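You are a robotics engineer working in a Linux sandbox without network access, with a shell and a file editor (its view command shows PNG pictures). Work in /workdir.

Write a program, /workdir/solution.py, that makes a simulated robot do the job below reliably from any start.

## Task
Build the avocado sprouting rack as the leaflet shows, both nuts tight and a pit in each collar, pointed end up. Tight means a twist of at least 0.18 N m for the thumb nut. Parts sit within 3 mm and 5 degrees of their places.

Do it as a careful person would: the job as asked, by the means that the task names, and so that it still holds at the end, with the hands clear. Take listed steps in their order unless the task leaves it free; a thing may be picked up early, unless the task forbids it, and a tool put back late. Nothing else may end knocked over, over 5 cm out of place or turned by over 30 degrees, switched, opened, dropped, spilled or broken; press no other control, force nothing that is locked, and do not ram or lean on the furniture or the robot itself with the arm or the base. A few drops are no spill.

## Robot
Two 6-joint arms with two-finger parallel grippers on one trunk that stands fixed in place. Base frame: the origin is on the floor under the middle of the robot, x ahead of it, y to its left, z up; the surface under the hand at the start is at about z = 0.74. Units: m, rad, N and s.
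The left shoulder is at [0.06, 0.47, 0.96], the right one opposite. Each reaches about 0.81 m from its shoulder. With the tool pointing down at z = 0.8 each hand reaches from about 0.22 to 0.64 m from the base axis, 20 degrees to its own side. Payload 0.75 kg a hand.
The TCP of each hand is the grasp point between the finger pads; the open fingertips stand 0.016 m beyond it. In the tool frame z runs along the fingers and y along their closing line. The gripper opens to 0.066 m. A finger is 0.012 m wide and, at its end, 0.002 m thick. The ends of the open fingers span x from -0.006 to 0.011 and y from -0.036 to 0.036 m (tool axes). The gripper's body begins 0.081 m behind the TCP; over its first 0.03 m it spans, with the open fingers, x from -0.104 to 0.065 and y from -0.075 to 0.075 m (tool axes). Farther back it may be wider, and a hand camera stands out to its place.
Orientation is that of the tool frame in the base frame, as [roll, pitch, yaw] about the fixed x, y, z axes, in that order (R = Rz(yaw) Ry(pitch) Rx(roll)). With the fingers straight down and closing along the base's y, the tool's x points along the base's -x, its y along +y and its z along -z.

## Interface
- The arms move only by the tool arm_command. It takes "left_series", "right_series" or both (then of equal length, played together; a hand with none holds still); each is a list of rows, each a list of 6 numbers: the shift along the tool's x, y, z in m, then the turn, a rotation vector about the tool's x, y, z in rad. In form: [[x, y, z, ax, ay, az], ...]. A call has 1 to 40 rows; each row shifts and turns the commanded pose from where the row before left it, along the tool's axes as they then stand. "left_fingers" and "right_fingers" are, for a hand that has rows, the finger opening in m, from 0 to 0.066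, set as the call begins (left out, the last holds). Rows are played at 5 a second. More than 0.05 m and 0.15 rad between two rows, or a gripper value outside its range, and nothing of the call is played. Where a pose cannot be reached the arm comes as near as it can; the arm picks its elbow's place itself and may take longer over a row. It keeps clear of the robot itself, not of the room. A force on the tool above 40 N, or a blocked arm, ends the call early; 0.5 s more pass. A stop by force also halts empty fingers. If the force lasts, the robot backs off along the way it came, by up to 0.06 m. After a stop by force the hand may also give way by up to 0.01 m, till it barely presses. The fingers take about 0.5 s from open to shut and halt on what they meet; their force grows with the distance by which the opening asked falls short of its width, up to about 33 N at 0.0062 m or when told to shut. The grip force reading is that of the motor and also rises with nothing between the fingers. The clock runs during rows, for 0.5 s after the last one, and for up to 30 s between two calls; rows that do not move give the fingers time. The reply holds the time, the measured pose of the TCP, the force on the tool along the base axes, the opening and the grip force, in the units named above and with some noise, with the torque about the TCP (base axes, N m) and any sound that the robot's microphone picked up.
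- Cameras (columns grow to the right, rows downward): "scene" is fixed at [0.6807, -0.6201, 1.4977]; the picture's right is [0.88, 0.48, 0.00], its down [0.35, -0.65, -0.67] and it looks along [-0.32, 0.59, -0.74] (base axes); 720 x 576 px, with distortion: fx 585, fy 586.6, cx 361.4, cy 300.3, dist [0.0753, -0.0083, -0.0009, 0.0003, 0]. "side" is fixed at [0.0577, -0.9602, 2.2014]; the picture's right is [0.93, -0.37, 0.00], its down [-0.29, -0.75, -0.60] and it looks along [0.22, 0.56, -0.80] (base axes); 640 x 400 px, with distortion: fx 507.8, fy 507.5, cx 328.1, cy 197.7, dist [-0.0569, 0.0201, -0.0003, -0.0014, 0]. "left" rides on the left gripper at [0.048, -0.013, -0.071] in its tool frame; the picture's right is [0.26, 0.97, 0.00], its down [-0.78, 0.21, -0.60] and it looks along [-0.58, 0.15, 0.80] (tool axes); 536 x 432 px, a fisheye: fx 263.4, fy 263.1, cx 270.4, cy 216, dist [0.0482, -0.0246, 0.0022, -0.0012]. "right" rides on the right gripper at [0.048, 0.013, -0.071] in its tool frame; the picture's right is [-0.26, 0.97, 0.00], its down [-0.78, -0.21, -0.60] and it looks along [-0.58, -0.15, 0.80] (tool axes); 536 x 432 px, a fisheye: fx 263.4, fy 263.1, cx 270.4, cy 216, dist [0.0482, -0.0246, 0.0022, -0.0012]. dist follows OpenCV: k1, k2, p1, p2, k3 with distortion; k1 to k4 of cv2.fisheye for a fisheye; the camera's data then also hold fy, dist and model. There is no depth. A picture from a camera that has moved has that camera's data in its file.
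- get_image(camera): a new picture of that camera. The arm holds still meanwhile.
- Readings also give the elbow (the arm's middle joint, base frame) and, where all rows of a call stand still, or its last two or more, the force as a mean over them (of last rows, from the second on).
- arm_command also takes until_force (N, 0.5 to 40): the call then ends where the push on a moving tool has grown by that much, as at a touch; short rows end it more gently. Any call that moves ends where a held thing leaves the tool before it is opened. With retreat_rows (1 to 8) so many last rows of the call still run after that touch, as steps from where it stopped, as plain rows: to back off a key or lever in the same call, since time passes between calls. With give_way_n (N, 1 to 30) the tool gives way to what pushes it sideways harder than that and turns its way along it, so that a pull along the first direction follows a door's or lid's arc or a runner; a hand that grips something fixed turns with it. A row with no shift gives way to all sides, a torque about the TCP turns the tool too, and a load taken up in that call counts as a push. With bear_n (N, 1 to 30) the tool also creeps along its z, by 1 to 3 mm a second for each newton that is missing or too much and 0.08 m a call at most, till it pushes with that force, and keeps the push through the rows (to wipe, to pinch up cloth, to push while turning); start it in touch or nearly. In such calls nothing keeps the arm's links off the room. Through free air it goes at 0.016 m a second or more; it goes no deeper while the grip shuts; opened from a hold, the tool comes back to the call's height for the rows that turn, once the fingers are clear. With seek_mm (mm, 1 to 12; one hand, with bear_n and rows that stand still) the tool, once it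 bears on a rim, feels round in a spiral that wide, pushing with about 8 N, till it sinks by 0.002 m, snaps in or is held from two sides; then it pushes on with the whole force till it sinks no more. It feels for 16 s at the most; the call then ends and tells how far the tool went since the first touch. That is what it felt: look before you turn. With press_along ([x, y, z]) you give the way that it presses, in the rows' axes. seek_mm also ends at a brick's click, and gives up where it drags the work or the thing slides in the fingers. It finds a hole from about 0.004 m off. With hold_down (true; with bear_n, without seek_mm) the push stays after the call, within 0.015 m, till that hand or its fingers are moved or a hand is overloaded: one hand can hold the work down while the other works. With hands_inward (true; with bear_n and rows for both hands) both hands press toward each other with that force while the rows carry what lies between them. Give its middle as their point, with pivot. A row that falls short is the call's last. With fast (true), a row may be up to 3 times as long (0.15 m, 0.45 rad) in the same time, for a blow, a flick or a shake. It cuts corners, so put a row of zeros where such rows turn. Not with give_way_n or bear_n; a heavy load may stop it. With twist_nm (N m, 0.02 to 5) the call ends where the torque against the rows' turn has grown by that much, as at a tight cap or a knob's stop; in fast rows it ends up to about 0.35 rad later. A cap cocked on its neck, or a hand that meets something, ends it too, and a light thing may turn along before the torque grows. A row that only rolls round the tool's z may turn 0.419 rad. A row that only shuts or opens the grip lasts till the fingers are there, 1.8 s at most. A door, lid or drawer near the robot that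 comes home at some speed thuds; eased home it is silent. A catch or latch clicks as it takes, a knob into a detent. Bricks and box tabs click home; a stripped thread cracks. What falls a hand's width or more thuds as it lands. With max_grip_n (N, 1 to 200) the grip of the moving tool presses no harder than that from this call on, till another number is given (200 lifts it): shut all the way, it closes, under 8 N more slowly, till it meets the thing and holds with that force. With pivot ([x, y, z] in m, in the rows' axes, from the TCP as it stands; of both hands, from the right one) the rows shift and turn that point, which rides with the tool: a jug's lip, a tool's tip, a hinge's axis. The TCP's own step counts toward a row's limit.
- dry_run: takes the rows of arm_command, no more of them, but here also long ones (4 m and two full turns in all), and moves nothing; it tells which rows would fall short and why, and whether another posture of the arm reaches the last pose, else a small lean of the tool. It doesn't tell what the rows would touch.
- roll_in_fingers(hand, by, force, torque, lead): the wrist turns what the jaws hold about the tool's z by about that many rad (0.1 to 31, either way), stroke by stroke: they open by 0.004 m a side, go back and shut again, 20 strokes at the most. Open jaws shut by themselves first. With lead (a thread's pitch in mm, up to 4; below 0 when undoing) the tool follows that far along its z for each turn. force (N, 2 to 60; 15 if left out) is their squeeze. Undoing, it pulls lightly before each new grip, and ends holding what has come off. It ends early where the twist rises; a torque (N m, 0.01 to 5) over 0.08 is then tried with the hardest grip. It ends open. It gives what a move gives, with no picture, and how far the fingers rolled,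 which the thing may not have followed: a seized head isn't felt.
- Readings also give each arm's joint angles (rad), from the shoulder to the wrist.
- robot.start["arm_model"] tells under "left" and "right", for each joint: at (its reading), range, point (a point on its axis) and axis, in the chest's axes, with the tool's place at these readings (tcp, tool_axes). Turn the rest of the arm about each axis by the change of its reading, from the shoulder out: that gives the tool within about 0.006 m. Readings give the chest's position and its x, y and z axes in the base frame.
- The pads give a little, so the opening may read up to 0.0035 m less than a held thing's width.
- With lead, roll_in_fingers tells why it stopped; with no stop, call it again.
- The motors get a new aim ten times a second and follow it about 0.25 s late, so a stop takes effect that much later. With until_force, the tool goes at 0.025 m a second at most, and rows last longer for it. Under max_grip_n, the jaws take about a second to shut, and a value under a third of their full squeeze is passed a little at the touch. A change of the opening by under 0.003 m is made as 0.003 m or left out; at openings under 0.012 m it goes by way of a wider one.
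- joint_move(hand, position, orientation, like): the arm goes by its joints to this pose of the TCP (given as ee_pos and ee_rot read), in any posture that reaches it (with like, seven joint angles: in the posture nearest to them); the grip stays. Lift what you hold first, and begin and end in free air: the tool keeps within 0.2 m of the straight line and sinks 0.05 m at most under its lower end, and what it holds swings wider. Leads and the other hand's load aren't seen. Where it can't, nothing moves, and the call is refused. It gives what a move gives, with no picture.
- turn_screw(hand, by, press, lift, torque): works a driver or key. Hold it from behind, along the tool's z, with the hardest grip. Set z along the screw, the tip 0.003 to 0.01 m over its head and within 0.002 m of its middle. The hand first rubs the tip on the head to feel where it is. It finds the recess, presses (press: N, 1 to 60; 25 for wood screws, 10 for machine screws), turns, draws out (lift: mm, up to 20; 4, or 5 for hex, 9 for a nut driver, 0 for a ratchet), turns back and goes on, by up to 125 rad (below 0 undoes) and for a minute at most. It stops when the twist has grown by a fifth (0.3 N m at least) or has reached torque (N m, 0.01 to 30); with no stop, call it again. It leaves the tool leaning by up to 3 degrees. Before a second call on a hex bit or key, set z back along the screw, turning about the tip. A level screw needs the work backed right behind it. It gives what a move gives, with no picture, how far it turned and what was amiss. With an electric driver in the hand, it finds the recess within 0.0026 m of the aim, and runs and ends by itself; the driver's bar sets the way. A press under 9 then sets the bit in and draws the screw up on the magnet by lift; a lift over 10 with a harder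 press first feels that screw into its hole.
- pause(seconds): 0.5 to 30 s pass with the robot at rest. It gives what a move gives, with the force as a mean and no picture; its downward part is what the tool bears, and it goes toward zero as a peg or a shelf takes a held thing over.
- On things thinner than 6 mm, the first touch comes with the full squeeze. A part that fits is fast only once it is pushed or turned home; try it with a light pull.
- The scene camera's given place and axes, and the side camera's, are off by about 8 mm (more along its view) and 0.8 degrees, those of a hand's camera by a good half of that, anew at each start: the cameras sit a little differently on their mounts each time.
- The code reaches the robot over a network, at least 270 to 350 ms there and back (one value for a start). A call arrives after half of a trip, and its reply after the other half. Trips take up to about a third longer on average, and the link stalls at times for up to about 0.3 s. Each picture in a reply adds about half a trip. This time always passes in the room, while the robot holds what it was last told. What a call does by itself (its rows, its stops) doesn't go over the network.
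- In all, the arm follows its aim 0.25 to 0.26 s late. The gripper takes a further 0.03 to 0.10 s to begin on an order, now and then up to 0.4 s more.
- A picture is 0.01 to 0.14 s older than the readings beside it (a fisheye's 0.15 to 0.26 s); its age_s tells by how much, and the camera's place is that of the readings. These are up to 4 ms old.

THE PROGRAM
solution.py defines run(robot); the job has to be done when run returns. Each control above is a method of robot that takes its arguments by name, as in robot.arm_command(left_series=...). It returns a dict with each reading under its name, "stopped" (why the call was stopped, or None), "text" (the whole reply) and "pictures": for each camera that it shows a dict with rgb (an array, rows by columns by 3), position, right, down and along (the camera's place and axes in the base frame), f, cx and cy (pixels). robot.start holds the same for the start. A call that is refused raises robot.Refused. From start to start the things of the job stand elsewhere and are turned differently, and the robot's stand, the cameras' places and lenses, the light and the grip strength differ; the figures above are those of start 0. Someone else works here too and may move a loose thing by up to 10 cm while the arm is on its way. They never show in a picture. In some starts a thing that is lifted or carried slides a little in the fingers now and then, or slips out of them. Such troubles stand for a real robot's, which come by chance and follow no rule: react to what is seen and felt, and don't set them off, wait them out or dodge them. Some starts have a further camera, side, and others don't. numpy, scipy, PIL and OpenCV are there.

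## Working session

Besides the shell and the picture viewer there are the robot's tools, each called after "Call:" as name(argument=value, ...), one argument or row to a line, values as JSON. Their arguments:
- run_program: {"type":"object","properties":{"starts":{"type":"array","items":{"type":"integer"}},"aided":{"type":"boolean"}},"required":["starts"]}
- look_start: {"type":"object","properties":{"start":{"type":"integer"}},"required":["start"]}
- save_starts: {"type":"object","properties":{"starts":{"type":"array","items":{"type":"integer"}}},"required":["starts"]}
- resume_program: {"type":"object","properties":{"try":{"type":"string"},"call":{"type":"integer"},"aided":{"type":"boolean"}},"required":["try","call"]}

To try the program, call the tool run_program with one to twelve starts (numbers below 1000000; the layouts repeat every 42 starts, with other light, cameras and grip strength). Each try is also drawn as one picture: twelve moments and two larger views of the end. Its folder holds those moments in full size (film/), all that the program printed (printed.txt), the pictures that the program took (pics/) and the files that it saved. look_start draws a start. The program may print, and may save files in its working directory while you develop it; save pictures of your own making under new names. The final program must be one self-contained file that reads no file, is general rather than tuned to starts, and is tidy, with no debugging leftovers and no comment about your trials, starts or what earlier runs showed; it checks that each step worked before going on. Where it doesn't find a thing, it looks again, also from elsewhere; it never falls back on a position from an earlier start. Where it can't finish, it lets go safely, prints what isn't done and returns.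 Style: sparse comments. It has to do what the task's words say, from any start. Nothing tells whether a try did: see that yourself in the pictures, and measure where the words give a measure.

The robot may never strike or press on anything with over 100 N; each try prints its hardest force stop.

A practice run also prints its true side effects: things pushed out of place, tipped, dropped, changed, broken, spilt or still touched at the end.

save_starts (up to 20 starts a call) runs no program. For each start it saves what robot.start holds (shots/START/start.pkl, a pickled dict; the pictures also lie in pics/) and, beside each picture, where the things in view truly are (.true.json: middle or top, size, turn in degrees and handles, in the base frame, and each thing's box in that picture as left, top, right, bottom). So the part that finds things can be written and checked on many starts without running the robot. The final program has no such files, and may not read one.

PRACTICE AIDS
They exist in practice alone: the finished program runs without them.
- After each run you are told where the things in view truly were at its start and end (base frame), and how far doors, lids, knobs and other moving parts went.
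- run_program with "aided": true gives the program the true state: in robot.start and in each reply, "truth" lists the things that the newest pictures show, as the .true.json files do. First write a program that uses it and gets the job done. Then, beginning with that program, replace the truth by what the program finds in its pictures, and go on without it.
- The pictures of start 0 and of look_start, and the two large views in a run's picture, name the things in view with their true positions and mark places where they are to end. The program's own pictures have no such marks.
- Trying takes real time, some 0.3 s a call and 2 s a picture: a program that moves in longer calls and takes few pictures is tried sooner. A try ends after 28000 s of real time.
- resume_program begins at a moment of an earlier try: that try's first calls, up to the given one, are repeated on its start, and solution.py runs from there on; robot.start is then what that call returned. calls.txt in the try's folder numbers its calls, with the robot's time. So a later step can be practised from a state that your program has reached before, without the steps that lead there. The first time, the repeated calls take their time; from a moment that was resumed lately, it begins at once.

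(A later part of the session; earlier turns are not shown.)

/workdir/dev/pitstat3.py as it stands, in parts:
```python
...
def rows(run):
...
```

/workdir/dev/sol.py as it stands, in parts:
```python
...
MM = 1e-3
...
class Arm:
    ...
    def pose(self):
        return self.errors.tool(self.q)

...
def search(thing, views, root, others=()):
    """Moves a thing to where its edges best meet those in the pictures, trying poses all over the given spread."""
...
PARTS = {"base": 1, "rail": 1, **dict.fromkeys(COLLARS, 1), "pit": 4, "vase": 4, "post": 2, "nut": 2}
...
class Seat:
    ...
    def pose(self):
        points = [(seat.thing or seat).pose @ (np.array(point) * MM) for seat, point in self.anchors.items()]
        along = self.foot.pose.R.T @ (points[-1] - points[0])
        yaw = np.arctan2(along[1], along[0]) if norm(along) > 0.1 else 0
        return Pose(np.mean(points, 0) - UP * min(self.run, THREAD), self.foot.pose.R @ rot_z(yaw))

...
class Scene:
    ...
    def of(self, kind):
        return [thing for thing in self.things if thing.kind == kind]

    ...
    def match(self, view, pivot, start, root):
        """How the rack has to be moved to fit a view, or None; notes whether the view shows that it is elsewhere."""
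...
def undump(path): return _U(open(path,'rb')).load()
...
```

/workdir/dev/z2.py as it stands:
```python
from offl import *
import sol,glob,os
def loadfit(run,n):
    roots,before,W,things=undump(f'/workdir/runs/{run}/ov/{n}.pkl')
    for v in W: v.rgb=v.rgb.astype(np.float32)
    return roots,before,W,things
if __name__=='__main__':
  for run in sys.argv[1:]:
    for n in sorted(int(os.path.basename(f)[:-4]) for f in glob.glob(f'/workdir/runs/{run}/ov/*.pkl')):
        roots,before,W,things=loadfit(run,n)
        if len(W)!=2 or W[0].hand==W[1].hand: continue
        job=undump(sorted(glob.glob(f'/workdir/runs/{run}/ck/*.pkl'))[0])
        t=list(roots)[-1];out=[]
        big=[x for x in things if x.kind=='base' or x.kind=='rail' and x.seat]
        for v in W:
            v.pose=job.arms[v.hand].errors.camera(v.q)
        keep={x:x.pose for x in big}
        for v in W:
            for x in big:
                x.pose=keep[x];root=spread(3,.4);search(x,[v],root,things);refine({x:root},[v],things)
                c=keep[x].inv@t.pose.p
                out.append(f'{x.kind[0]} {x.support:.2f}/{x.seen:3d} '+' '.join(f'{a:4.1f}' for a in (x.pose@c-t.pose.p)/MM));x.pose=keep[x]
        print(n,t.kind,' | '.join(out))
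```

Call:
run_program(
  starts=[42,43,45,48,49,53,55,56,57,59,60,61],
  aided=true,
)

```text
start 42: the program ran to its end; ended at 2111 s after 944 calls; force stops 0; side effects: none; picture: runs/033_start42/film.png
truly, at the start (base frame, m): slate rack base middle [0.409, -0.024, 0.751], turned -93.0 degrees; walnut rail middle [0.563, -0.025, 0.746], turned -79.0 degrees; rack post middle [0.403, -0.293, 0.797], turned -87.0 degrees; rack post middle [0.408, -0.373, 0.797], turned -87.0 degrees; glass vase middle [0.483, -0.286, 0.799], turned 3.0 degrees; yellow pit collar middle [0.503, 0.206, 0.754], turned 115.0 degrees; avocado pit middle [0.358, 0.332, 0.766], turned -5.0 degrees; glass vase middle [0.488, -0.371, 0.799], turned 3.0 degrees; blue pit collar middle [0.34, 0.249, 0.754], turned -5.0 degrees; avocado pit middle [0.433, 0.326, 0.766], turned -5.0 degrees; glass vase middle [0.552, -0.271, 0.799], turned -86.0 degrees; white pit collar middle [0.585, 0.226, 0.754], turned -5.0 degrees; avocado pit middle [0.508, 0.319, 0.766], turned -5.0 degrees; glass vase middle [0.573, -0.366, 0.799], turned 3.0 degrees; red pit collar middle [0.422, 0.241, 0.754], turned -5.0 degrees; avocado pit middle [0.582, 0.312, 0.766], turned -5.0 degrees
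truly, at the end (base frame, m): slate rack base middle [0.408, -0.024, 0.751], turned -93.0 degrees; walnut rail middle [0.409, -0.023, 0.828], turned -93.0 degrees; rack post middle [0.416, 0.128, 0.795], turned 85.0 degrees; rack post middle [0.401, -0.175, 0.795], turned -95.0 degrees; glass vase middle [0.414, 0.075, 0.811], turned 77.0 degrees; yellow pit collar middle [0.414, 0.075, 0.868], turned 81.0 degrees; avocado pit middle [0.414, 0.075, 0.889], turned -22.0 degrees; glass vase middle [0.406, -0.056, 0.811], turned 116.0 degrees; blue pit collar middle [0.411, 0.008, 0.868], turned 33.0 degrees; avocado pit middle [0.411, 0.008, 0.889], turned -8.0 degrees; glass vase middle [0.411, 0.009, 0.811], turned -45.0 degrees; white pit collar middle [0.406, -0.055, 0.868], turned -26.0 degrees; avocado pit middle [0.406, -0.055, 0.889], turned -7.0 degrees; glass vase middle [0.403, -0.122, 0.811], turned 32.0 degrees; red pit collar middle [0.402, -0.123, 0.868], turned 63.0 degrees; avocado pit middle [0.402, -0.123, 0.889], turned -85.0 degrees
Trouble: dropped on purpose: left the tool.
Trouble: dropped on purpose: left the tool.
The rack is built.

start 43: the program ran to its end; ended at 2172 s after 955 calls; force stops 0; side effects: none; picture: runs/033_start43/film.png
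truly, at the start (base frame, m): slate rack base middle [0.412, -0.085, 0.751], turned -91.0 degrees; walnut rail middle [0.561, -0.089, 0.746], turned -90.0 degrees; rack post middle [0.402, -0.348, 0.797], turned -86.0 degrees; rack post middle [0.408, -0.428, 0.797], turned -86.0 degrees; glass vase middle [0.481, -0.34, 0.799], turned 4.0 degrees; yellow pit collar middle [0.483, 0.181, 0.754], turned 1.0 degrees; avocado pit middle [0.328, 0.264, 0.766], turned 1.0 degrees; glass vase middle [0.488, -0.424, 0.799], turned 4.0 degrees; blue pit collar middle [0.319, 0.179, 0.754], turned 1.0 degrees; avocado pit middle [0.403, 0.265, 0.766], turned 1.0 degrees; glass vase middle [0.566, -0.333, 0.799], turned 4.0 degrees; white pit collar middle [0.584, 0.185, 0.754], turned 64.0 degrees; avocado pit middle [0.478, 0.266, 0.766], turned 1.0 degrees; glass vase middle [0.573, -0.418, 0.799], turned 4.0 degrees; red pit collar middle [0.401, 0.18, 0.754], turned 1.0 degrees; avocado pit middle [0.553, 0.267, 0.766], turned 1.0 degrees
truly, at the end (base frame, m): slate rack base middle [0.412, -0.085, 0.751], turned -91.0 degrees; walnut rail middle [0.413, -0.085, 0.828], turned -91.0 degrees; rack post middle [0.416, 0.067, 0.795], turned 86.0 degrees; rack post middle [0.409, -0.237, 0.795], turned -94.0 degrees; glass vase middle [0.415, 0.013, 0.811], turned 65.0 degrees; yellow pit collar middle [0.415, 0.013, 0.868], turned 0.0 degrees; avocado pit middle [0.415, 0.013, 0.889], turned -58.0 degrees; glass vase middle [0.412, -0.118, 0.811], turned 36.0 degrees; blue pit collar middle [0.415, -0.053, 0.868], turned 44.0 degrees; avocado pit middle [0.415, -0.052, 0.889], turned -90.0 degrees; glass vase middle [0.414, -0.052, 0.811], turned 34.0 degrees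; white pit collar middle [0.413, -0.119, 0.868], turned 5.0 degrees; avocado pit middle [0.413, -0.119, 0.889], turned -20.0 degrees; glass vase middle [0.41, -0.185, 0.811], turned 31.0 degrees; red pit collar middle [0.41, -0.184, 0.868], turned -37.0 degrees; avocado pit middle [0.41, -0.184, 0.889], turned -103.0 degrees
Trouble: dropped on purpose: left the tool.
The rack is built.

start 45: the program ran to its end; ended at 6801 s after 2078 calls; force stops 0; side effects: none; picture: runs/033_start45/film.png
truly, at the start (base frame, m): slate rack base middle [0.494, -0.083, 0.751], turned -91.0 degrees; walnut rail middle [0.641, -0.097, 0.746], turned -80.0 degrees; rack post middle [0.459, -0.349, 0.797], turned -89.0 degrees; rack post middle [0.46, -0.429, 0.797], turned -89.0 degrees; glass vase middle [0.539, -0.345, 0.799], turned 1.0 degrees; yellow pit collar middle [0.578, 0.182, 0.754], turned -2.0 degrees; avocado pit middle [0.428, 0.272, 0.766], turned -2.0 degrees; glass vase middle [0.54, -0.43, 0.799], turned 1.0 degrees; blue pit collar middle [0.414, 0.188, 0.754], turned -2.0 degrees; avocado pit middle [0.503, 0.27, 0.766], turned -2.0 degrees; glass vase middle [0.624, -0.344, 0.799], turned 1.0 degrees; white pit collar middle [0.669, 0.186, 0.754], turned -55.0 degrees; avocado pit middle [0.578, 0.267, 0.766], turned -2.0 degrees; glass vase middle [0.625, -0.429, 0.799], turned 1.0 degrees; red pit collar middle [0.496, 0.185, 0.754], turned -2.0 degrees; avocado pit middle [0.653, 0.265, 0.766], turned -2.0 degrees
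truly, at the end (base frame, m): slate rack base middle [0.494, -0.083, 0.751], turned -91.0 degrees; walnut rail middle [0.495, -0.084, 0.828], turned -91.0 degrees; rack post middle [0.497, 0.069, 0.795], turned 87.0 degrees; rack post middle [0.492, -0.235, 0.795], turned -93.0 degrees; glass vase middle [0.495, 0.016, 0.811], turned 62.0 degrees; yellow pit collar middle [0.495, 0.016, 0.868], turned -30.0 degrees; avocado pit middle [0.428, 0.272, 0.766], turned -2.0 degrees; glass vase middle [0.494, -0.117, 0.811], turned 34.0 degrees; blue pit collar middle [0.495, -0.051, 0.868], turned 71.0 degrees; avocado pit middle [0.503, 0.27, 0.766], turned -2.0 degrees; glass vase middle [0.494, -0.051, 0.811], turned 29.0 degrees; white pit collar middle [0.494, -0.116, 0.868], turned -81.0 degrees; avocado pit middle [0.578, 0.267, 0.766], turned -2.0 degrees; glass vase middle [0.494, -0.182, 0.811], turned 46.0 degrees; red pit collar middle [0.442, -0.109, 0.765], turned -156.0 degrees; avocado pit middle [0.653, 0.265, 0.766], turned -2.0 degrees
Trouble: dropped on purpose: left the tool.
Trouble: dropped on purpose: left the tool.
Trouble: a red collar is missing.
Trouble: the red collar is not where it should be.
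Trouble: a red collar is missing.
Trouble: a red collar is missing.
Trouble: the red collar is not where it should be.
Trouble: a red collar is missing.
Trouble: a red collar is missing.
Trouble: the red collar is not where it should be.
Trouble: a red collar is missing.
Trouble: a red collar is missing.
Trouble: the red collar is not where it should be.
Trouble: a red collar is missing.
Trouble: a red collar is missing.
Trouble: the red collar is not where it should be.
Trouble: a red collar is missing.
Trouble: the red collar is not where it should be.
Trouble: no hand can bring a red collar to its place.
Trouble: no hand can bring a red collar to its place.
Trouble: no hand can bring a red collar to its place.
Trouble: no hand can bring a red collar to its place.
Trouble: no hand can bring a red collar to its place.
Trouble: no hand can bring a red collar to its place.
Trouble: no hand can bring a red collar to its place.
Not done: a red collar is not in its place; a pit is not in its place; a pit is not in its place; a pit is not in its place; a pit is not in its place.

start 48: the program ran to its end; ended at 2675 s after 1177 calls; force stops 0; side effects: none; picture: runs/033_start48/film.png
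truly, at the start (base frame, m): slate rack base middle [0.4, 0.014, 0.751], turned -100.0 degrees; walnut rail middle [0.533, 0.036, 0.746], turned -95.0 degrees; rack post middle [0.373, -0.236, 0.797], turned -90.0 degrees; rack post middle [0.373, -0.316, 0.797], turned -90.0 degrees; glass vase middle [0.453, -0.233, 0.799], turned 0.0 degrees; yellow pit collar middle [0.489, 0.275, 0.754], turned -84.0 degrees; avocado pit middle [0.343, 0.376, 0.766], turned 2.0 degrees; glass vase middle [0.453, -0.318, 0.799], turned 0.0 degrees; blue pit collar middle [0.335, 0.291, 0.754], turned 2.0 degrees; avocado pit middle [0.418, 0.378, 0.766], turned 2.0 degrees; glass vase middle [0.521, -0.232, 0.799], turned -154.0 degrees; white pit collar middle [0.579, 0.283, 0.754], turned -15.0 degrees; avocado pit middle [0.493, 0.38, 0.766], turned 2.0 degrees; glass vase middle [0.538, -0.318, 0.799], turned 0.0 degrees; red pit collar middle [0.417, 0.293, 0.754], turned 2.0 degrees; avocado pit middle [0.568, 0.382, 0.766], turned 2.0 degrees
truly, at the end (base frame, m): slate rack base middle [0.401, 0.014, 0.751], turned -100.0 degrees; walnut rail middle [0.4, 0.014, 0.828], turned -100.0 degrees; rack post middle [0.373, -0.135, 0.795], turned 167.0 degrees; rack post middle [0.428, 0.164, 0.795], turned 78.0 degrees; glass vase middle [0.418, 0.112, 0.811], turned 74.0 degrees; yellow pit collar middle [0.418, 0.112, 0.868], turned -105.0 degrees; avocado pit middle [0.396, -0.019, 0.889], turned -124.0 degrees; glass vase middle [0.395, -0.019, 0.811], turned 39.0 degrees; blue pit collar middle [0.407, 0.045, 0.868], turned -50.0 degrees; avocado pit middle [0.407, 0.045, 0.889], turned -68.0 degrees; glass vase middle [0.407, 0.046, 0.811], turned -151.0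 degrees; white pit collar middle [0.396, -0.019, 0.868], turned -42.0 degrees; avocado pit middle [0.418, 0.112, 0.889], turned -26.0 degrees; glass vase middle [0.383, -0.083, 0.811], turned 55.0 degrees; red pit collar middle [0.384, -0.084, 0.868], turned 143.0 degrees; avocado pit middle [0.384, -0.084, 0.889], turned -79.0 degrees
Trouble: dropped on purpose: left the tool.
Trouble: the post does not go in.
Trouble: the post does not go in.
Trouble: dropped on purpose: left the tool.
The rack is built.

start 49: the program ran to its end; ended at 2365 s after 1021 calls; force stops 0; side effects: none; picture: runs/033_start49/film.png
truly, at the start (base frame, m): slate rack base middle [0.449, -0.036, 0.751], turned -85.0 degrees; walnut rail middle [0.613, -0.029, 0.746], turned -108.0 degrees; rack post middle [0.416, -0.306, 0.797], turned -90.0 degrees; rack post middle [0.416, -0.386, 0.797], turned -90.0 degrees; glass vase middle [0.496, -0.303, 0.799], turned 0.0 degrees; yellow pit collar middle [0.531, 0.203, 0.754], turned 174.0 degrees; avocado pit middle [0.397, 0.326, 0.766], turned -4.0 degrees; glass vase middle [0.496, -0.388, 0.799], turned 0.0 degrees; blue pit collar middle [0.381, 0.242, 0.754], turned -4.0 degrees; avocado pit middle [0.472, 0.32, 0.766], turned -4.0 degrees; glass vase middle [0.591, -0.281, 0.799], turned 17.0 degrees; white pit collar middle [0.626, 0.224, 0.754], turned -4.0 degrees; avocado pit middle [0.547, 0.315, 0.766], turned -4.0 degrees; glass vase middle [0.581, -0.387, 0.799], turned 0.0 degrees; red pit collar middle [0.463, 0.236, 0.754], turned -4.0 degrees; avocado pit middle [0.622, 0.309, 0.766], turned -4.0 degrees
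truly, at the end (base frame, m): slate rack base middle [0.449, -0.035, 0.751], turned -85.0 degrees; walnut rail middle [0.449, -0.035, 0.828], turned -85.0 degrees; rack post middle [0.437, 0.116, 0.795], turned 2.0 degrees; rack post middle [0.461, -0.187, 0.795], turned -87.0 degrees; glass vase middle [0.442, 0.063, 0.811], turned -9.0 degrees; yellow pit collar middle [0.442, 0.063, 0.868], turned 148.0 degrees; avocado pit middle [0.442, 0.063, 0.889], turned 32.0 degrees; glass vase middle [0.452, -0.069, 0.811], turned 84.0 degrees; blue pit collar middle [0.447, -0.002, 0.868], turned 40.0 degrees; avocado pit middle [0.447, -0.003, 0.889], turned -41.0 degrees; glass vase middle [0.446, -0.002, 0.811], turned 46.0 degrees; white pit collar middle [0.452, -0.068, 0.868], turned -16.0 degrees; avocado pit middle [0.452, -0.068, 0.889], turned 3.0 degrees; glass vase middle [0.456, -0.134, 0.811], turned 96.0 degrees; red pit collar middle [0.455, -0.135, 0.868], turned -63.0 degrees; avocado pit middle [0.455, -0.135, 0.889], turned -86.0 degrees
Trouble: dropped on purpose: left the tool.
Trouble: the right arm stopped in row 7 (right hand): the held thing left the tool; the commanded pose is now the measured one.
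Trouble: dropped on purpose: left the tool.
Trouble: dropped on purpose: left the tool.
The rack is built.

start 53: the program ran to its end; ended at 3038 s after 1277 calls; force stops 0; side effects: none; picture: runs/033_start53/film.png
truly, at the start (base frame, m): slate rack base middle [0.46, -0.079, 0.751], turned -83.0 degrees; walnut rail middle [0.598, -0.054, 0.746], turned -80.0 degrees; rack post middle [0.434, -0.329, 0.797], turned -92.0 degrees; rack post middle [0.431, -0.409, 0.797], turned -92.0 degrees; glass vase middle [0.514, -0.33, 0.799], turned -2.0 degrees; yellow pit collar middle [0.537, 0.204, 0.754], turned 3.0 degrees; avocado pit middle [0.38, 0.281, 0.766], turned 3.0 degrees; glass vase middle [0.511, -0.415, 0.799], turned -2.0 degrees; blue pit collar middle [0.373, 0.196, 0.754], turned 3.0 degrees; avocado pit middle [0.454, 0.285, 0.766], turned 3.0 degrees; glass vase middle [0.599, -0.333, 0.799], turned -2.0 degrees; white pit collar middle [0.641, 0.175, 0.754], turned 60.0 degrees; avocado pit middle [0.529, 0.289, 0.766], turned 3.0 degrees; glass vase middle [0.596, -0.418, 0.799], turned -2.0 degrees; red pit collar middle [0.455, 0.2, 0.754], turned 3.0 degrees; avocado pit middle [0.604, 0.292, 0.766], turned 3.0 degrees
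truly, at the end (base frame, m): slate rack base middle [0.46, -0.079, 0.751], turned -83.0 degrees; walnut rail middle [0.46, -0.079, 0.828], turned -83.0 degrees; rack post middle [0.443, 0.072, 0.795], turned 4.0 degrees; rack post middle [0.478, -0.23, 0.795], turned -86.0 degrees; glass vase middle [0.449, 0.019, 0.811], turned 8.0 degrees; yellow pit collar middle [0.45, 0.02, 0.868], turned -7.0 degrees; avocado pit middle [0.472, -0.179, 0.889], turned 46.0 degrees; glass vase middle [0.464, -0.112, 0.811], turned 36.0 degrees; blue pit collar middle [0.457, -0.046, 0.868], turned 53.0 degrees; avocado pit middle [0.45, 0.02, 0.889], turned 170.0 degrees; glass vase middle [0.457, -0.047, 0.811], turned 34.0 degrees; white pit collar middle [0.464, -0.113, 0.868], turned -45.0 degrees; avocado pit middle [0.457, -0.046, 0.889], turned -63.0 degrees; glass vase middle [0.472, -0.178, 0.811], turned 46.0 degrees; red pit collar middle [0.472, -0.179, 0.868], turned -23.0 degrees; avocado pit middle [0.464, -0.113, 0.889], turned -50.0 degrees
Trouble: dropped on purpose: left the tool.
Trouble: dropped on purpose: left the tool.
Trouble: dropped on purpose: left the tool.
Trouble: dropped on purpose: left the tool.
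Trouble: dropped on purpose: left the tool.
Trouble: dropped on purpose: left the tool.
Trouble: dropped on purpose: left the tool.
The rack is built.

start 55: the program ran to its end; ended at 2259 s after 988 calls; force stops 0; side effects: none; picture: runs/033_start55/film.png
truly, at the start (base frame, m): slate rack base middle [0.397, -0.017, 0.751], turned -89.0 degrees; walnut rail middle [0.548, -0.021, 0.746], turned -93.0 degrees; rack post middle [0.386, -0.301, 0.797], turned -88.0 degrees; rack post middle [0.389, -0.381, 0.797], turned -88.0 degrees; glass vase middle [0.466, -0.296, 0.799], turned 2.0 degrees; yellow pit collar middle [0.481, 0.238, 0.754], turned 3.0 degrees; avocado pit middle [0.324, 0.316, 0.766], turned 3.0 degrees; glass vase middle [0.469, -0.381, 0.799], turned 2.0 degrees; blue pit collar middle [0.317, 0.231, 0.754], turned 3.0 degrees; avocado pit middle [0.398, 0.32, 0.766], turned 3.0 degrees; glass vase middle [0.551, -0.293, 0.799], turned 2.0 degrees; white pit collar middle [0.563, 0.242, 0.754], turned 3.0 degrees; avocado pit middle [0.473, 0.323, 0.766], turned 3.0 degrees; glass vase middle [0.554, -0.378, 0.799], turned 2.0 degrees; red pit collar middle [0.399, 0.235, 0.754], turned 3.0 degrees; avocado pit middle [0.548, 0.326, 0.766], turned 3.0 degrees
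truly, at the end (base frame, m): slate rack base middle [0.397, -0.019, 0.751], turned -89.0 degrees; walnut rail middle [0.397, -0.018, 0.828], turned -88.0 degrees; rack post middle [0.393, 0.133, 0.795], turned -1.0 degrees; rack post middle [0.4, -0.17, 0.795], turned -91.0 degrees; glass vase middle [0.394, 0.08, 0.811], turned 7.0 degrees; yellow pit collar middle [0.394, 0.079, 0.868], turned -7.0 degrees; avocado pit middle [0.398, -0.052, 0.889], turned -104.0 degrees; glass vase middle [0.398, -0.052, 0.811], turned 35.0 degrees; blue pit collar middle [0.396, 0.013, 0.868], turned -61.0 degrees; avocado pit middle [0.397, 0.013, 0.889], turned -85.0 degrees; glass vase middle [0.396, 0.014, 0.811], turned 30.0 degrees; white pit collar middle [0.398, -0.052, 0.868], turned -28.0 degrees; avocado pit middle [0.395, 0.079, 0.889], turned -26.0 degrees; glass vase middle [0.4, -0.118, 0.811], turned 45.0 degrees; red pit collar middle [0.4, -0.118, 0.868], turned 82.0 degrees; avocado pit middle [0.4, -0.118, 0.889], turned 4.0 degrees
Trouble: dropped on purpose: left the tool.
Trouble: dropped on purpose: left the tool.
The rack is built.

start 56: the program ran to its end; ended at 2106 s after 959 calls; force stops 0; side effects: none; picture: runs/033_start56/film.png
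truly, at the start (base frame, m): slate rack base middle [0.503, -0.03, 0.751], turned -88.0 degrees; walnut rail middle [0.604, -0.046, 0.746], turned -87.0 degrees; rack post middle [0.447, -0.302, 0.797], turned -86.0 degrees; rack post middle [0.452, -0.382, 0.797], turned -86.0 degrees; glass vase middle [0.527, -0.295, 0.799], turned 4.0 degrees; yellow pit collar middle [0.527, 0.221, 0.754], turned -1.0 degrees; avocado pit middle [0.375, 0.309, 0.766], turned -1.0 degrees; glass vase middle [0.532, -0.379, 0.799], turned 4.0 degrees; blue pit collar middle [0.363, 0.225, 0.754], turned -1.0 degrees; avocado pit middle [0.45, 0.308, 0.766], turned -1.0 degrees; glass vase middle [0.611, -0.289, 0.799], turned 4.0 degrees; white pit collar middle [0.609, 0.218, 0.754], turned -1.0 degrees; avocado pit middle [0.525, 0.306, 0.766], turned -1.0 degrees; glass vase middle [0.617, -0.374, 0.799], turned 4.0 degrees; red pit collar middle [0.445, 0.223, 0.754], turned -1.0 degrees; avocado pit middle [0.6, 0.304, 0.766], turned -1.0 degrees
truly, at the end (base frame, m): slate rack base middle [0.503, -0.029, 0.751], turned -88.0 degrees; walnut rail middle [0.504, -0.03, 0.828], turned -88.0 degrees; rack post middle [0.497, 0.122, 0.795], turned 90.0 degrees; rack post middle [0.509, -0.181, 0.795], turned -90.0 degrees; glass vase middle [0.5, 0.07, 0.811], turned 62.0 degrees; yellow pit collar middle [0.501, 0.07, 0.868], turned 15.0 degrees; avocado pit middle [0.509, -0.127, 0.889], turned -88.0 degrees; glass vase middle [0.505, -0.062, 0.811], turned 45.0 degrees; blue pit collar middle [0.502, 0.002, 0.868], turned 44.0 degrees; avocado pit middle [0.506, -0.062, 0.889], turned 44.0 degrees; glass vase middle [0.503, 0.003, 0.811], turned 42.0 degrees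; white pit collar middle [0.506, -0.062, 0.868], turned -15.0 degrees; avocado pit middle [0.502, 0.003, 0.889], turned 15.0 degrees; glass vase middle [0.508, -0.128, 0.811], turned 37.0 degrees; red pit collar middle [0.509, -0.127, 0.868], turned -21.0 degrees; avocado pit middle [0.501, 0.07, 0.889], turned -31.0 degrees
Trouble: dropped on purpose: left the tool.
The rack is built.

start 57: the program ran to its end; ended at 3600 s after 1657 calls; force stops 0; side effects: none; picture: runs/033_start57/film.png
truly, at the start (base frame, m): slate rack base middle [0.552, -0.088, 0.751], turned -86.0 degrees; walnut rail middle [0.649, -0.09, 0.746], turned -90.0 degrees; rack post middle [0.495, -0.345, 0.797], turned -91.0 degrees; rack post middle [0.494, -0.425, 0.797], turned -91.0 degrees; glass vase middle [0.575, -0.343, 0.799], turned -1.0 degrees; yellow pit collar middle [0.575, 0.194, 0.754], turned 0.0 degrees; avocado pit middle [0.421, 0.28, 0.766], turned 0.0 degrees; glass vase middle [0.574, -0.428, 0.799], turned -1.0 degrees; blue pit collar middle [0.411, 0.195, 0.754], turned 0.0 degrees; avocado pit middle [0.496, 0.279, 0.766], turned 0.0 degrees; glass vase middle [0.66, -0.345, 0.799], turned -1.0 degrees; white pit collar middle [0.657, 0.194, 0.754], turned 0.0 degrees; avocado pit middle [0.571, 0.279, 0.766], turned 0.0 degrees; glass vase middle [0.659, -0.43, 0.799], turned -1.0 degrees; red pit collar middle [0.493, 0.194, 0.754], turned 0.0 degrees; avocado pit middle [0.646, 0.279, 0.766], turned 0.0 degrees
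truly, at the end (base frame, m): slate rack base middle [0.552, -0.088, 0.751], turned -86.0 degrees; walnut rail middle [0.553, -0.088, 0.828], turned -86.0 degrees; rack post middle [0.542, 0.063, 0.796], turned 92.0 degrees; rack post middle [0.563, -0.24, 0.796], turned -88.0 degrees; glass vase middle [0.546, 0.01, 0.811], turned 76.0 degrees; yellow pit collar middle [0.547, 0.01, 0.868], turned -45.0 degrees; avocado pit middle [0.561, -0.186, 0.889], turned -101.0 degrees; glass vase middle [0.554, -0.121, 0.811], turned 33.0 degrees; blue pit collar middle [0.551, -0.056, 0.868], turned -65.0 degrees; avocado pit middle [0.554, -0.122, 0.889], turned -176.0 degrees; glass vase middle [0.551, -0.056, 0.811], turned 33.0 degrees; white pit collar middle [0.554, -0.122, 0.868], turned -109.0 degrees; avocado pit middle [0.551, -0.055, 0.889], turned 34.0 degrees; glass vase middle [0.56, -0.186, 0.811], turned 41.0 degrees; red pit collar middle [0.561, -0.185, 0.868], turned -18.0 degrees; avocado pit middle [0.547, 0.011, 0.889], turned -55.0 degrees
Trouble: dropped on purpose: left the tool.
Trouble: the rail is not where it should be.
Trouble: the rail does not go in.
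Trouble: the left arm stopped in row 4 (left hand): the held thing left the tool; the commanded pose is now the measured one.
Trouble: out of the right arm's reach.
Trouble: the vase is not where it should be.
Trouble: out of the right arm's reach.
Trouble: the white collar does not go in.
Trouble: the left arm stopped in row 7 (left hand): the held thing left the tool; the commanded pose is now the measured one.
Trouble: dropped on purpose: left the tool.
Trouble: dropped on purpose: left the tool.
The rack is built.

start 59: the program ran to its end; ended at 2934 s after 909 calls; force stops 0; side effects: none; picture: runs/033_start59/film.png
truly, at the start (base frame, m): slate rack base middle [0.46, 0.03, 0.751], turned -82.0 degrees; walnut rail middle [0.603, 0.034, 0.746], turned -85.0 degrees; rack post middle [0.431, -0.224, 0.797], turned -89.0 degrees; rack post middle [0.432, -0.304, 0.797], turned -89.0 degrees; glass vase middle [0.511, -0.22, 0.799], turned 1.0 degrees; yellow pit collar middle [0.53, 0.288, 0.754], turned -1.0 degrees; avocado pit middle [0.378, 0.376, 0.766], turned -1.0 degrees; glass vase middle [0.512, -0.305, 0.799], turned 1.0 degrees; blue pit collar middle [0.366, 0.291, 0.754], turned -1.0 degrees; avocado pit middle [0.453, 0.375, 0.766], turned -1.0 degrees; glass vase middle [0.615, -0.225, 0.799], turned -86.0 degrees; white pit collar middle [0.612, 0.287, 0.754], turned -1.0 degrees; avocado pit middle [0.528, 0.373, 0.766], turned -1.0 degrees; glass vase middle [0.597, -0.303, 0.799], turned 1.0 degrees; red pit collar middle [0.448, 0.29, 0.754], turned -1.0 degrees; avocado pit middle [0.603, 0.372, 0.766], turned -1.0 degrees
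truly, at the end (base frame, m): slate rack base middle [0.46, 0.029, 0.751], turned -82.0 degrees; walnut rail middle [0.46, 0.029, 0.828], turned -82.0 degrees; rack post middle [0.44, 0.18, 0.796], turned 6.0 degrees; rack post middle [0.48, -0.121, 0.796], turned -85.0 degrees; glass vase middle [0.447, 0.127, 0.811], turned 49.0 degrees; yellow pit collar middle [0.53, 0.288, 0.754], turned -1.0 degrees; avocado pit middle [0.378, 0.376, 0.766], turned -1.0 degrees; glass vase middle [0.456, 0.061, 0.811], turned -1.0 degrees; blue pit collar middle [0.366, 0.291, 0.754], turned -1.0 degrees; avocado pit middle [0.453, 0.375, 0.766], turned -1.0 degrees; glass vase middle [0.587, -0.022, 0.762], turned -92.0 degrees; white pit collar middle [0.612, 0.287, 0.754], turned -1.0 degrees; avocado pit middle [0.528, 0.373, 0.766], turned -1.0 degrees; glass vase middle [0.465, -0.004, 0.811], turned 36.0 degrees; red pit collar middle [0.448, 0.29, 0.754], turned -1.0 degrees; avocado pit middle [0.603, 0.372, 0.766], turned -1.0 degrees
Trouble: dropped on purpose: left the tool.
Trouble: dropped on purpose: left the tool.
Trouble: no hand can bring a vase to its place.
Trouble: no hand can bring a vase to its place.
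Trouble: no hand can bring a vase to its place.
Trouble: no hand can bring a vase to its place.
Trouble: no hand can bring a vase to its place.
Trouble: no hand can bring a vase to its place.
Trouble: no hand can bring a vase to its place.
Trouble: no hand can bring a vase to its place.
Trouble: no hand can bring a vase to its place.
Trouble: no hand can bring a vase to its place.
Trouble: no hand can bring a vase to its place.
Trouble: no hand can bring a vase to its place.
Trouble: no hand can bring a vase to its place.
Trouble: no hand can bring a vase to its place.
Trouble: no hand can bring a vase to its place.
Trouble: no hand can bring a vase to its place.
Trouble: no hand can bring a vase to its place.
Trouble: no hand can bring a vase to its place.
Trouble: no hand can bring a vase to its place.
Trouble: no hand can bring a vase to its place.
Trouble: no hand can bring a vase to its place.
Trouble: no hand can bring a vase to its place.
Trouble: no hand can bring a vase to its place.
Not done: a vase is not in its place; a yellow collar is not in its place; a blue collar is not in its place; a white collar is not in its place; a red collar is not in its place; a pit is not in its place; a pit is not in its place; a pit is not in its place; a pit is not in its place.

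start 60: the program ran to its end; ended at 3562 s after 1066 calls; force stops 0; side effects: none; picture: runs/033_start60/film.png
truly, at the start (base frame, m): slate rack base middle [0.386, 0.03, 0.751], turned -90.0 degrees; walnut rail middle [0.551, 0.022, 0.746], turned -90.0 degrees; rack post middle [0.393, -0.238, 0.797], turned -86.0 degrees; rack post middle [0.399, -0.317, 0.797], turned -86.0 degrees; glass vase middle [0.472, -0.229, 0.799], turned 4.0 degrees; yellow pit collar middle [0.501, 0.278, 0.754], turned 0.0 degrees; avocado pit middle [0.347, 0.362, 0.766], turned 0.0 degrees; glass vase middle [0.479, -0.314, 0.799], turned 4.0 degrees; blue pit collar middle [0.337, 0.276, 0.754], turned 0.0 degrees; avocado pit middle [0.422, 0.362, 0.766], turned 0.0 degrees; glass vase middle [0.557, -0.223, 0.799], turned 4.0 degrees; white pit collar middle [0.583, 0.278, 0.754], turned 0.0 degrees; avocado pit middle [0.497, 0.363, 0.766], turned 0.0 degrees; glass vase middle [0.564, -0.307, 0.799], turned 4.0 degrees; red pit collar middle [0.419, 0.277, 0.754], turned 0.0 degrees; avocado pit middle [0.572, 0.363, 0.766], turned 0.0 degrees
truly, at the end (base frame, m): slate rack base middle [0.386, 0.03, 0.751], turned -90.0 degrees; walnut rail middle [0.551, 0.022, 0.746], turned -90.0 degrees; rack post middle [0.393, -0.238, 0.797], turned -86.0 degrees; rack post middle [0.385, 0.181, 0.795], turned 90.0 degrees; glass vase middle [0.472, -0.229, 0.799], turned 4.0 degrees; yellow pit collar middle [0.501, 0.278, 0.754], turned 0.0 degrees; avocado pit middle [0.347, 0.362, 0.766], turned 0.0 degrees; glass vase middle [0.479, -0.314, 0.799], turned 4.0 degrees; blue pit collar middle [0.337, 0.276, 0.754], turned 0.0 degrees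; avocado pit middle [0.422, 0.362, 0.766], turned 0.0 degrees; glass vase middle [0.557, -0.223, 0.799], turned 4.0 degrees; white pit collar middle [0.583, 0.278, 0.754], turned 0.0 degrees; avocado pit middle [0.497, 0.363, 0.766], turned 0.0 degrees; glass vase middle [0.564, -0.307, 0.799], turned 4.0 degrees; red pit collar middle [0.419, 0.277, 0.754], turned 0.0 degrees; avocado pit middle [0.572, 0.363, 0.766], turned 0.0 degrees
Trouble: dropped on purpose: left the tool.
Trouble: the post is not where it should be.
Trouble: the post is not where it should be.
Trouble: the post is not where it should be.
Trouble: no hand can bring a post to its place.
Trouble: no hand can bring a post to its place.
Trouble: no hand can bring a post to its place.
Trouble: no hand can bring a post to its place.
Trouble: no hand can bring a post to its place.
Trouble: no hand can bring a post to its place.
Trouble: no hand can bring a post to its place.
Trouble: no hand can bring a post to its place.
Trouble: no hand can bring a post to its place.
Trouble: no hand can bring a post to its place.
Trouble: no hand can bring a post to its place.
Trouble: no hand can bring a post to its place.
Trouble: no hand can bring a post to its place.
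Trouble: no hand can bring a post to its place.
Trouble: no hand can bring a post to its place.
Trouble: no hand can bring a post to its place.
Trouble: no hand can bring a post to its place.
Trouble: no hand can bring a post to its place.
Trouble: no hand can bring a post to its place.
Trouble: no hand can bring a post to its place.
Trouble: no hand can bring a post to its place.
Not done: a post is not in its place; a rail is not in its place; a nut is not in its place; a nut is not in its place; a vase is not in its place; a vase is not in its place; a vase is not in its place; a vase is not in its place; a yellow collar is not in its place; a blue collar is not in its place; a white collar is not in its place; a red collar is not in its place; a pit is not in its place; a pit is not in its place; a pit is not in its place; a pit is not in its place.

start 61: the program ran to its end; ended at 2691 s after 1151 calls; force stops 0; side effects: none; picture: runs/033_start61/film.png
truly, at the start (base frame, m): slate rack base middle [0.502, -0.113, 0.751], turned -92.0 degrees; walnut rail middle [0.642, -0.111, 0.746], turned -98.0 degrees; rack post middle [0.467, -0.394, 0.797], turned -88.0 degrees; rack post middle [0.47, -0.474, 0.797], turned -88.0 degrees; glass vase middle [0.547, -0.389, 0.799], turned 2.0 degrees; yellow pit collar middle [0.58, 0.148, 0.754], turned -4.0 degrees; avocado pit middle [0.434, 0.244, 0.766], turned -4.0 degrees; glass vase middle [0.55, -0.474, 0.799], turned 2.0 degrees; blue pit collar middle [0.417, 0.16, 0.754], turned -4.0 degrees; avocado pit middle [0.508, 0.238, 0.766], turned -4.0 degrees; glass vase middle [0.651, -0.358, 0.799], turned 55.0 degrees; white pit collar middle [0.662, 0.142, 0.754], turned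 -4.0 degrees; avocado pit middle [0.583, 0.233, 0.766], turned -4.0 degrees; glass vase middle [0.635, -0.47, 0.799], turned 2.0 degrees; red pit collar middle [0.499, 0.154, 0.754], turned -4.0 degrees; avocado pit middle [0.658, 0.227, 0.766], turned -4.0 degrees
truly, at the end (base frame, m): slate rack base middle [0.502, -0.113, 0.751], turned -92.0 degrees; walnut rail middle [0.502, -0.114, 0.828], turned -91.0 degrees; rack post middle [0.507, 0.039, 0.795], turned 86.0 degrees; rack post middle [0.498, -0.265, 0.795], turned -94.0 degrees; glass vase middle [0.504, -0.08, 0.811], turned 31.0 degrees; yellow pit collar middle [0.505, -0.013, 0.868], turned -35.0 degrees; avocado pit middle [0.505, -0.012, 0.889], turned 39.0 degrees; glass vase middle [0.502, -0.146, 0.811], turned 51.0 degrees; blue pit collar middle [0.505, -0.08, 0.868], turned -83.0 degrees; avocado pit middle [0.505, -0.08, 0.889], turned 21.0 degrees; glass vase middle [0.505, -0.014, 0.811], turned 86.0 degrees; white pit collar middle [0.503, -0.146, 0.868], turned -16.0 degrees; avocado pit middle [0.503, -0.146, 0.889], turned -78.0 degrees; glass vase middle [0.5, -0.213, 0.811], turned 48.0 degrees; red pit collar middle [0.5, -0.214, 0.868], turned -42.0 degrees; avocado pit middle [0.499, -0.214, 0.889], turned -75.0 degrees
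Trouble: dropped on purpose: left the tool.
The rack is built.
```

```bash
cd /workdir; ls runs | tail -3; cp -r src tmp/src_033
for s in 60; do grep -v "route\|shut\|settled\|align\|sunk" runs/033_start$s/out.txt | awk '/DROP/{on=1} on' | head -32 | cut -c1-200; done; grep -h VERDICT runs/033_*/out.txt | grep -o "pit[-0-9]*:[^ ]*" | sed 's/.*,t//' | sort -n | uniq -c | tr '\n' ' '
```

```text
033_start59
033_start60
033_start61
DROP post [392. 179. 821.]
TROUBLE dropped on purpose: left the tool
   lost post [391. 179. 748.] 0.72 129 0.64
   lost base [394.  26. 741.] 0.75 2022 0.95
   found base [393.  26. 740.] 0 0.71 0.93 [0.89, 0.89, 0.73, 0.58, 0.56]
      fit#182 blue 0.78/498/0.91 [0.7 0.6 1.1] [0.1 0.1 0.1]
      fit#182 red 0.80/315/0.89 [-0.2 0.3 0.0] [0.1 -0.1 -1.0]
   found post [395. 178. 748.] 0 0.79 0.72 [0.97, 0.97, 0.97, 0.97, 0.97, 0.97]
--- checkpoint 182 t=493.8 real=736
pick post by right cost 0.1 tilt 0 heading -5 lean 2
      fit#185 post 0.32/128/0.50 [0.9 -2.6 -0.2] [-1.0 -0.1 1.4]
      fit#185 post 0.31/116/0.45 [-8.8 -1.1 0.0] [-0.1 0.1 2.7]
TROUBLE the post is not where it should be
   lost post [ 525. -580.  745.] 0.31 116 0.45
   lost base [393.  26. 740.] 0.71 1017 0.93
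   found base [394.  27. 739.] 1 0.75 0.81 [0.93, 0.93, 0.61, 0.44]
      fit#252 base 0.74/975/0.94 [0.0 -0.0 -0.0] [0.0 0.0 -0.0]
   found post [ 538. -500.  761.] 95 0.51 0.56 [0.61, 0.61, 0.6, 0.57, 0.57, 0.56]
--- checkpoint 252 t=756.5 real=959
pick post by right cost 16.5 tilt 90 heading -3 lean 95
      fit#255 post 0.31/148/0.84 [-1.3 -0.8 -1.1] [-0.1 -0.1 0.2]
      fit#255 post 0.30/148/0.82 [-1.8 -1.1 -1.4] [-0.1 0.0 0.7]
TROUBLE the post is not where it should be
   lost post [ 538. -500.  761.] 0.3 148 0.82
   lost base [394.  26. 740.] 0.74 975 0.94
   found base [393.  26. 741.] 1 0.74 0.91 [0.92, 0.91, 0.63, 0.63, 0.46]
      fit#321 base 0.73/971/0.93 [0.0 -0.0 -0.0] [0.0 -0.0 -0.0]
   found post [ 537. -500.  761.] 95 0.47 0.58 [0.64, 0.64, 0.62, 0.62, 0.61, 0.58]
--- checkpoint 321 t=1018.5 real=1210
pick post by right cost 17.7 tilt 90 heading -3 lean 95
      fit#324 post 0.30/149/0.85 [-0.1 -1.3 -0.6] [-0.0 -0.4 0.2]
      fit#324 post 0.32/149/0.86 [0.4 -1.2 -0.0] [-0.1 0.1 0.0]
     22 0      15 1       7 2       4 3 
```

```bash
cd /workdir; cat > dev/g4.py <<'E'
import re,glob,sys
for f in sorted(sum((glob.glob(f'/workdir/runs/{r}_*/out.txt') for r in sys.argv[1:]),[])):
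    L=open(f).read().split('\n');rows=[];cur=None
    for l in L:
        if l.startswith('tighten'): cur=[l.split()[2][0]+l.split()[4]];rows.append(cur);stop='';w=[]
        if l.startswith('--- check'): cur=None
        if cur is None: continue
        if 'shut' in l: g=float(l.split()[2]);stop='';w=[]
        if 'wrung' in l: w.append(l.split()[1][1:])
        if 'torque grew' in l and '[#' in l: stop='T'+re.search(r'row (\d+)',l)[1]
        if 'left the tool' in l and '[#' in l: stop='S'+re.search(r'row (\d+)',l)[1]
        if m:=re.match(r'\s+stroke (\w+) (\w+) \w+ \[.*?, .*?, (.*?)\] \[.*?\] \[(.*?)\]',l):
            o=max(abs(float(x)) for x in m[4].split())
            if m[1]=='True' or stop or len(cur)>1: cur.append(f"{'H' if m[1]=='True' else 'l'}{g:.0f}"+(f'x{len(w)}={w[-1]}' if w else '')+stop+(f'({o:.0f}mm)' if o>3 else ''))
    print(f.split('/')[-2][1:].replace('_start','/'),' | '.join(' '.join(r[:12]) for r in rows[:3]))
E
python3 dev/g4.py 033 | cut -c1-260
```

```text
33/42 l0 H33x7=.37 H33T7 H33T8 | r0 H33x6=.21 H33T6 H33T6
33/43 l0 H34x6=.15 H34T8 H33T8 | r0 H33x7=.29 H33T7 H33T7
33/45 l10 H28x6=.14 H28T8 H28T7 | r0 H28x6=.24 H28x1=.2 H28x1=.22 H28T3 H28T3
33/48 l0 H21x12=.2 H21x2=.17 H21x2=.14 H20x3=.21 H21x2=.2 H21x2=.06 H21x2=.21 H21x1=.05T4 H21x1=0.06T4 | r0 H21x7=.15 H21x1=.16 H21x2=.22 H21x1=.21 H21T4 H21T5
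33/49 l0 H33x8=.28 H33T5 H33T5 | r0 H33x5=.14 H33x2=.31 H33T6 H33T6
33/53 l0 H33x8=.3 H33T5 H32T5 | r0 H33x7=.24 H33x1=.15 H33x1=.16 H33T3 H33T3
33/55 l0 H33x7=.27 H33T5 H33T6 | r0 H33x6=.15 H33x1=.15 H33x1=.17 H33T3 H33T3
33/56 l0 H32x7=.29 H33T6 H34T7 | r0 H33x6=.21 H32T6 H33T4
33/57 l25 H33x4=.06 H33x4=.16 H33x1=.27(4mm) H33x1=.26 H33T3 H33x1=.08T5 | r0 H34x8=.41(3mm) H33T4 H33T5
33/59 l0 H33x6=.16 H33T7 H34T4 | r0 H33x8=.3 H33T5 H33T5
33/60 
33/61 l20 H33x4=.05 H33x4=.06 H33x1=.18 H33x1=.29 H33x1=.34 H33T8 H33x1=.27 H33x1=.22 H33T3 | r0 H33x6=.18 H33x1=.18 H33T3 H33T4
```

```bash
cd /workdir/dev; cat > g14.py <<'E'
from offl import *
import glob,os
for r in sorted(sum((glob.glob(f'/workdir/runs/{r}_*') for r in sys.argv[1:]),[])):
    ck=sorted(int(os.path.basename(f)[:-4]) for f in glob.glob(r+'/ck/*.pkl'))
    J=undump(f'{r}/ck/{ck[1]}.pkl');S=J.scene
    print(r.split('/')[-1],ck[1],'holder' if S.of('holder') else 'NOHOLDER',' '.join(f'{k[:2]}'+','.join(f'{t.merit:.2f}' for t in sorted(S.of(k),key=lambda t:t.merit)[:2]) for k in PARTS),[(t.pose.p/MM).round().tolist() for t in S.of('post')] if not S.of('holder') else '')
E
python3 g14.py 032 033; ls ../runs/033_start60/pics | head -5;  ls ../runs/033_start60/pics | wc -l; cat pics.py
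```

```text
032_start10 68 holder ba0.91 ra1.07 ye0.90 bl0.97 wh0.87 re0.95 pi1.06,1.11 va0.79,0.81 po0.72,0.78 nu0.89,0.90 
032_start12 68 holder ba0.90 ra1.09 ye0.94 bl0.94 wh0.94 re0.94 pi1.08,1.09 va0.83,0.84 po0.83,0.88 nu0.90,0.91 
032_start13 68 holder ba0.94 ra1.09 ye0.97 bl0.97 wh0.96 re0.97 pi1.09,1.10 va0.86,0.86 po0.80,0.82 nu0.92,0.94 
032_start14 68 holder ba0.91 ra1.10 ye0.92 bl0.94 wh0.94 re0.93 pi1.07,1.09 va0.84,0.86 po0.81,0.82 nu0.90,0.93 
032_start16 68 holder ba0.86 ra1.06 ye0.90 bl0.93 wh0.91 re0.92 pi1.01,1.02 va0.79,0.80 po0.76,0.81 nu0.84,0.89 
032_start18 68 holder ba0.89 ra1.06 ye0.88 bl0.92 wh0.88 re0.92 pi1.09,1.10 va0.81,0.83 po0.74,0.83 nu0.91,0.93 
032_start2 68 holder ba0.90 ra1.09 ye0.91 bl0.94 wh0.94 re0.90 pi1.09,1.10 va0.81,0.84 po0.80,0.84 nu0.91,0.93 
032_start4 68 holder ba0.89 ra1.09 ye0.93 bl0.92 wh0.90 re0.92 pi1.02,1.05 va0.85,0.85 po0.81,0.84 nu0.92,0.97 
032_start5 68 holder ba0.88 ra1.05 ye0.93 bl0.95 wh0.96 re0.96 pi1.07,1.08 va0.79,0.81 po0.75,0.80 nu0.90,0.90 
032_start6 68 holder ba0.88 ra1.06 ye0.94 bl0.95 wh0.96 re0.94 pi1.00,1.03 va0.82,0.84 po0.82,0.83 nu0.90,0.91 
032_start8 68 holder ba0.88 ra1.09 ye0.89 bl0.92 wh0.91 re0.91 pi1.06,1.07 va0.84,0.84 po0.84,0.84 nu0.90,0.92 
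032_start9 68 holder ba0.89 ra1.06 ye0.87 bl0.90 wh0.85 re0.89 pi1.00,1.03 va0.85,0.87 po0.79,0.84 nu0.92,0.95 
033_start42 68 holder ba0.88 ra1.07 ye0.91 bl0.91 wh0.91 re0.91 pi0.99,1.03 va0.82,0.83 po0.76,0.79 nu0.90,0.93 
033_start43 68 holder ba0.90 ra1.08 ye0.88 bl0.93 wh0.87 re0.92 pi1.04,1.04 va0.84,0.86 po0.76,0.83 nu0.89,0.93 
033_start45 68 holder ba0.90 ra1.09 ye0.90 bl0.92 wh0.90 re0.92 pi1.09,1.11 va0.81,0.81 po0.77,0.80 nu0.87,0.87 
033_start48 68 holder ba0.89 ra1.06 ye0.92 bl0.94 wh0.93 re0.94 pi1.06,1.10 va0.81,0.83 po0.80,0.82 nu0.91,0.92 
033_start49 68 holder ba0.88 ra1.05 ye0.89 bl0.93 wh0.93 re0.92 pi1.04,1.06 va0.77,0.81 po0.75,0.77 nu0.86,0.87 
033_start53 68 holder ba0.93 ra1.10 ye0.94 bl0.96 wh0.96 re0.94 pi1.10,1.11 va0.83,0.85 po0.80,0.81 nu0.90,0.93 
033_start55 68 holder ba0.87 ra1.07 ye0.89 bl0.93 wh0.87 re0.93 pi1.00,1.02 va0.84,0.86 po0.81,0.81 nu0.89,0.92 
033_start56 68 holder ba0.91 ra1.10 ye0.91 bl0.94 wh0.91 re0.92 pi1.07,1.10 va0.83,0.84 po0.81,0.84 nu0.92,0.92 
033_start57 68 holder ba0.90 ra1.08 ye0.90 bl0.91 wh0.93 re0.91 pi1.05,1.08 va0.80,0.84 po0.82,0.84 nu0.85,0.89 
033_start59 68 holder ba0.91 ra1.08 ye0.94 bl0.96 wh0.92 re0.93 pi1.02,1.04 va0.83,0.86 po0.82,0.84 nu0.90,0.90 
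033_start60 134 NOHOLDER ba0.93 ra1.08 ye0.92 bl0.94 wh0.95 re0.96 pi1.09,1.10 va0.85,0.86 po0.59,0.80 nu0.94,0.95 [[404.0, -319.0, 750.0], [525.0, -580.0, 745.0]]
033_start61 68 holder ba0.84 ra1.06 ye0.90 bl0.91 wh0.89 re0.90 pi1.01,1.03 va0.77,0.79 po0.75,0.79 nu0.86,0.87 
000_left.json
000_left.png
000_right.json
000_right.png
000_scene.json
984
"""pics.py run n... : whole pictures of the fits -> tmp/a.png"""
from z2 import *
T=[]
for n in sys.argv[2:]:
    roots,before,W,things=loadfit(sys.argv[1],int(n))
    for v in W[:2]:
        im=(255*(v.rgb/255)**.7).astype(np.uint8)[30:390,60:480,::-1].copy();cv2.putText(im,n+v.hand[0],(4,18),0,.6,(0,255,255),2);T.append(im)
c=min(3,len(T));T+=[0*T[0]]*(-len(T)%c)
cv2.imwrite('/workdir/tmp/a.png',np.vstack([np.hstack(T[i:i+c]) for i in range(0,len(T),c)]))
```

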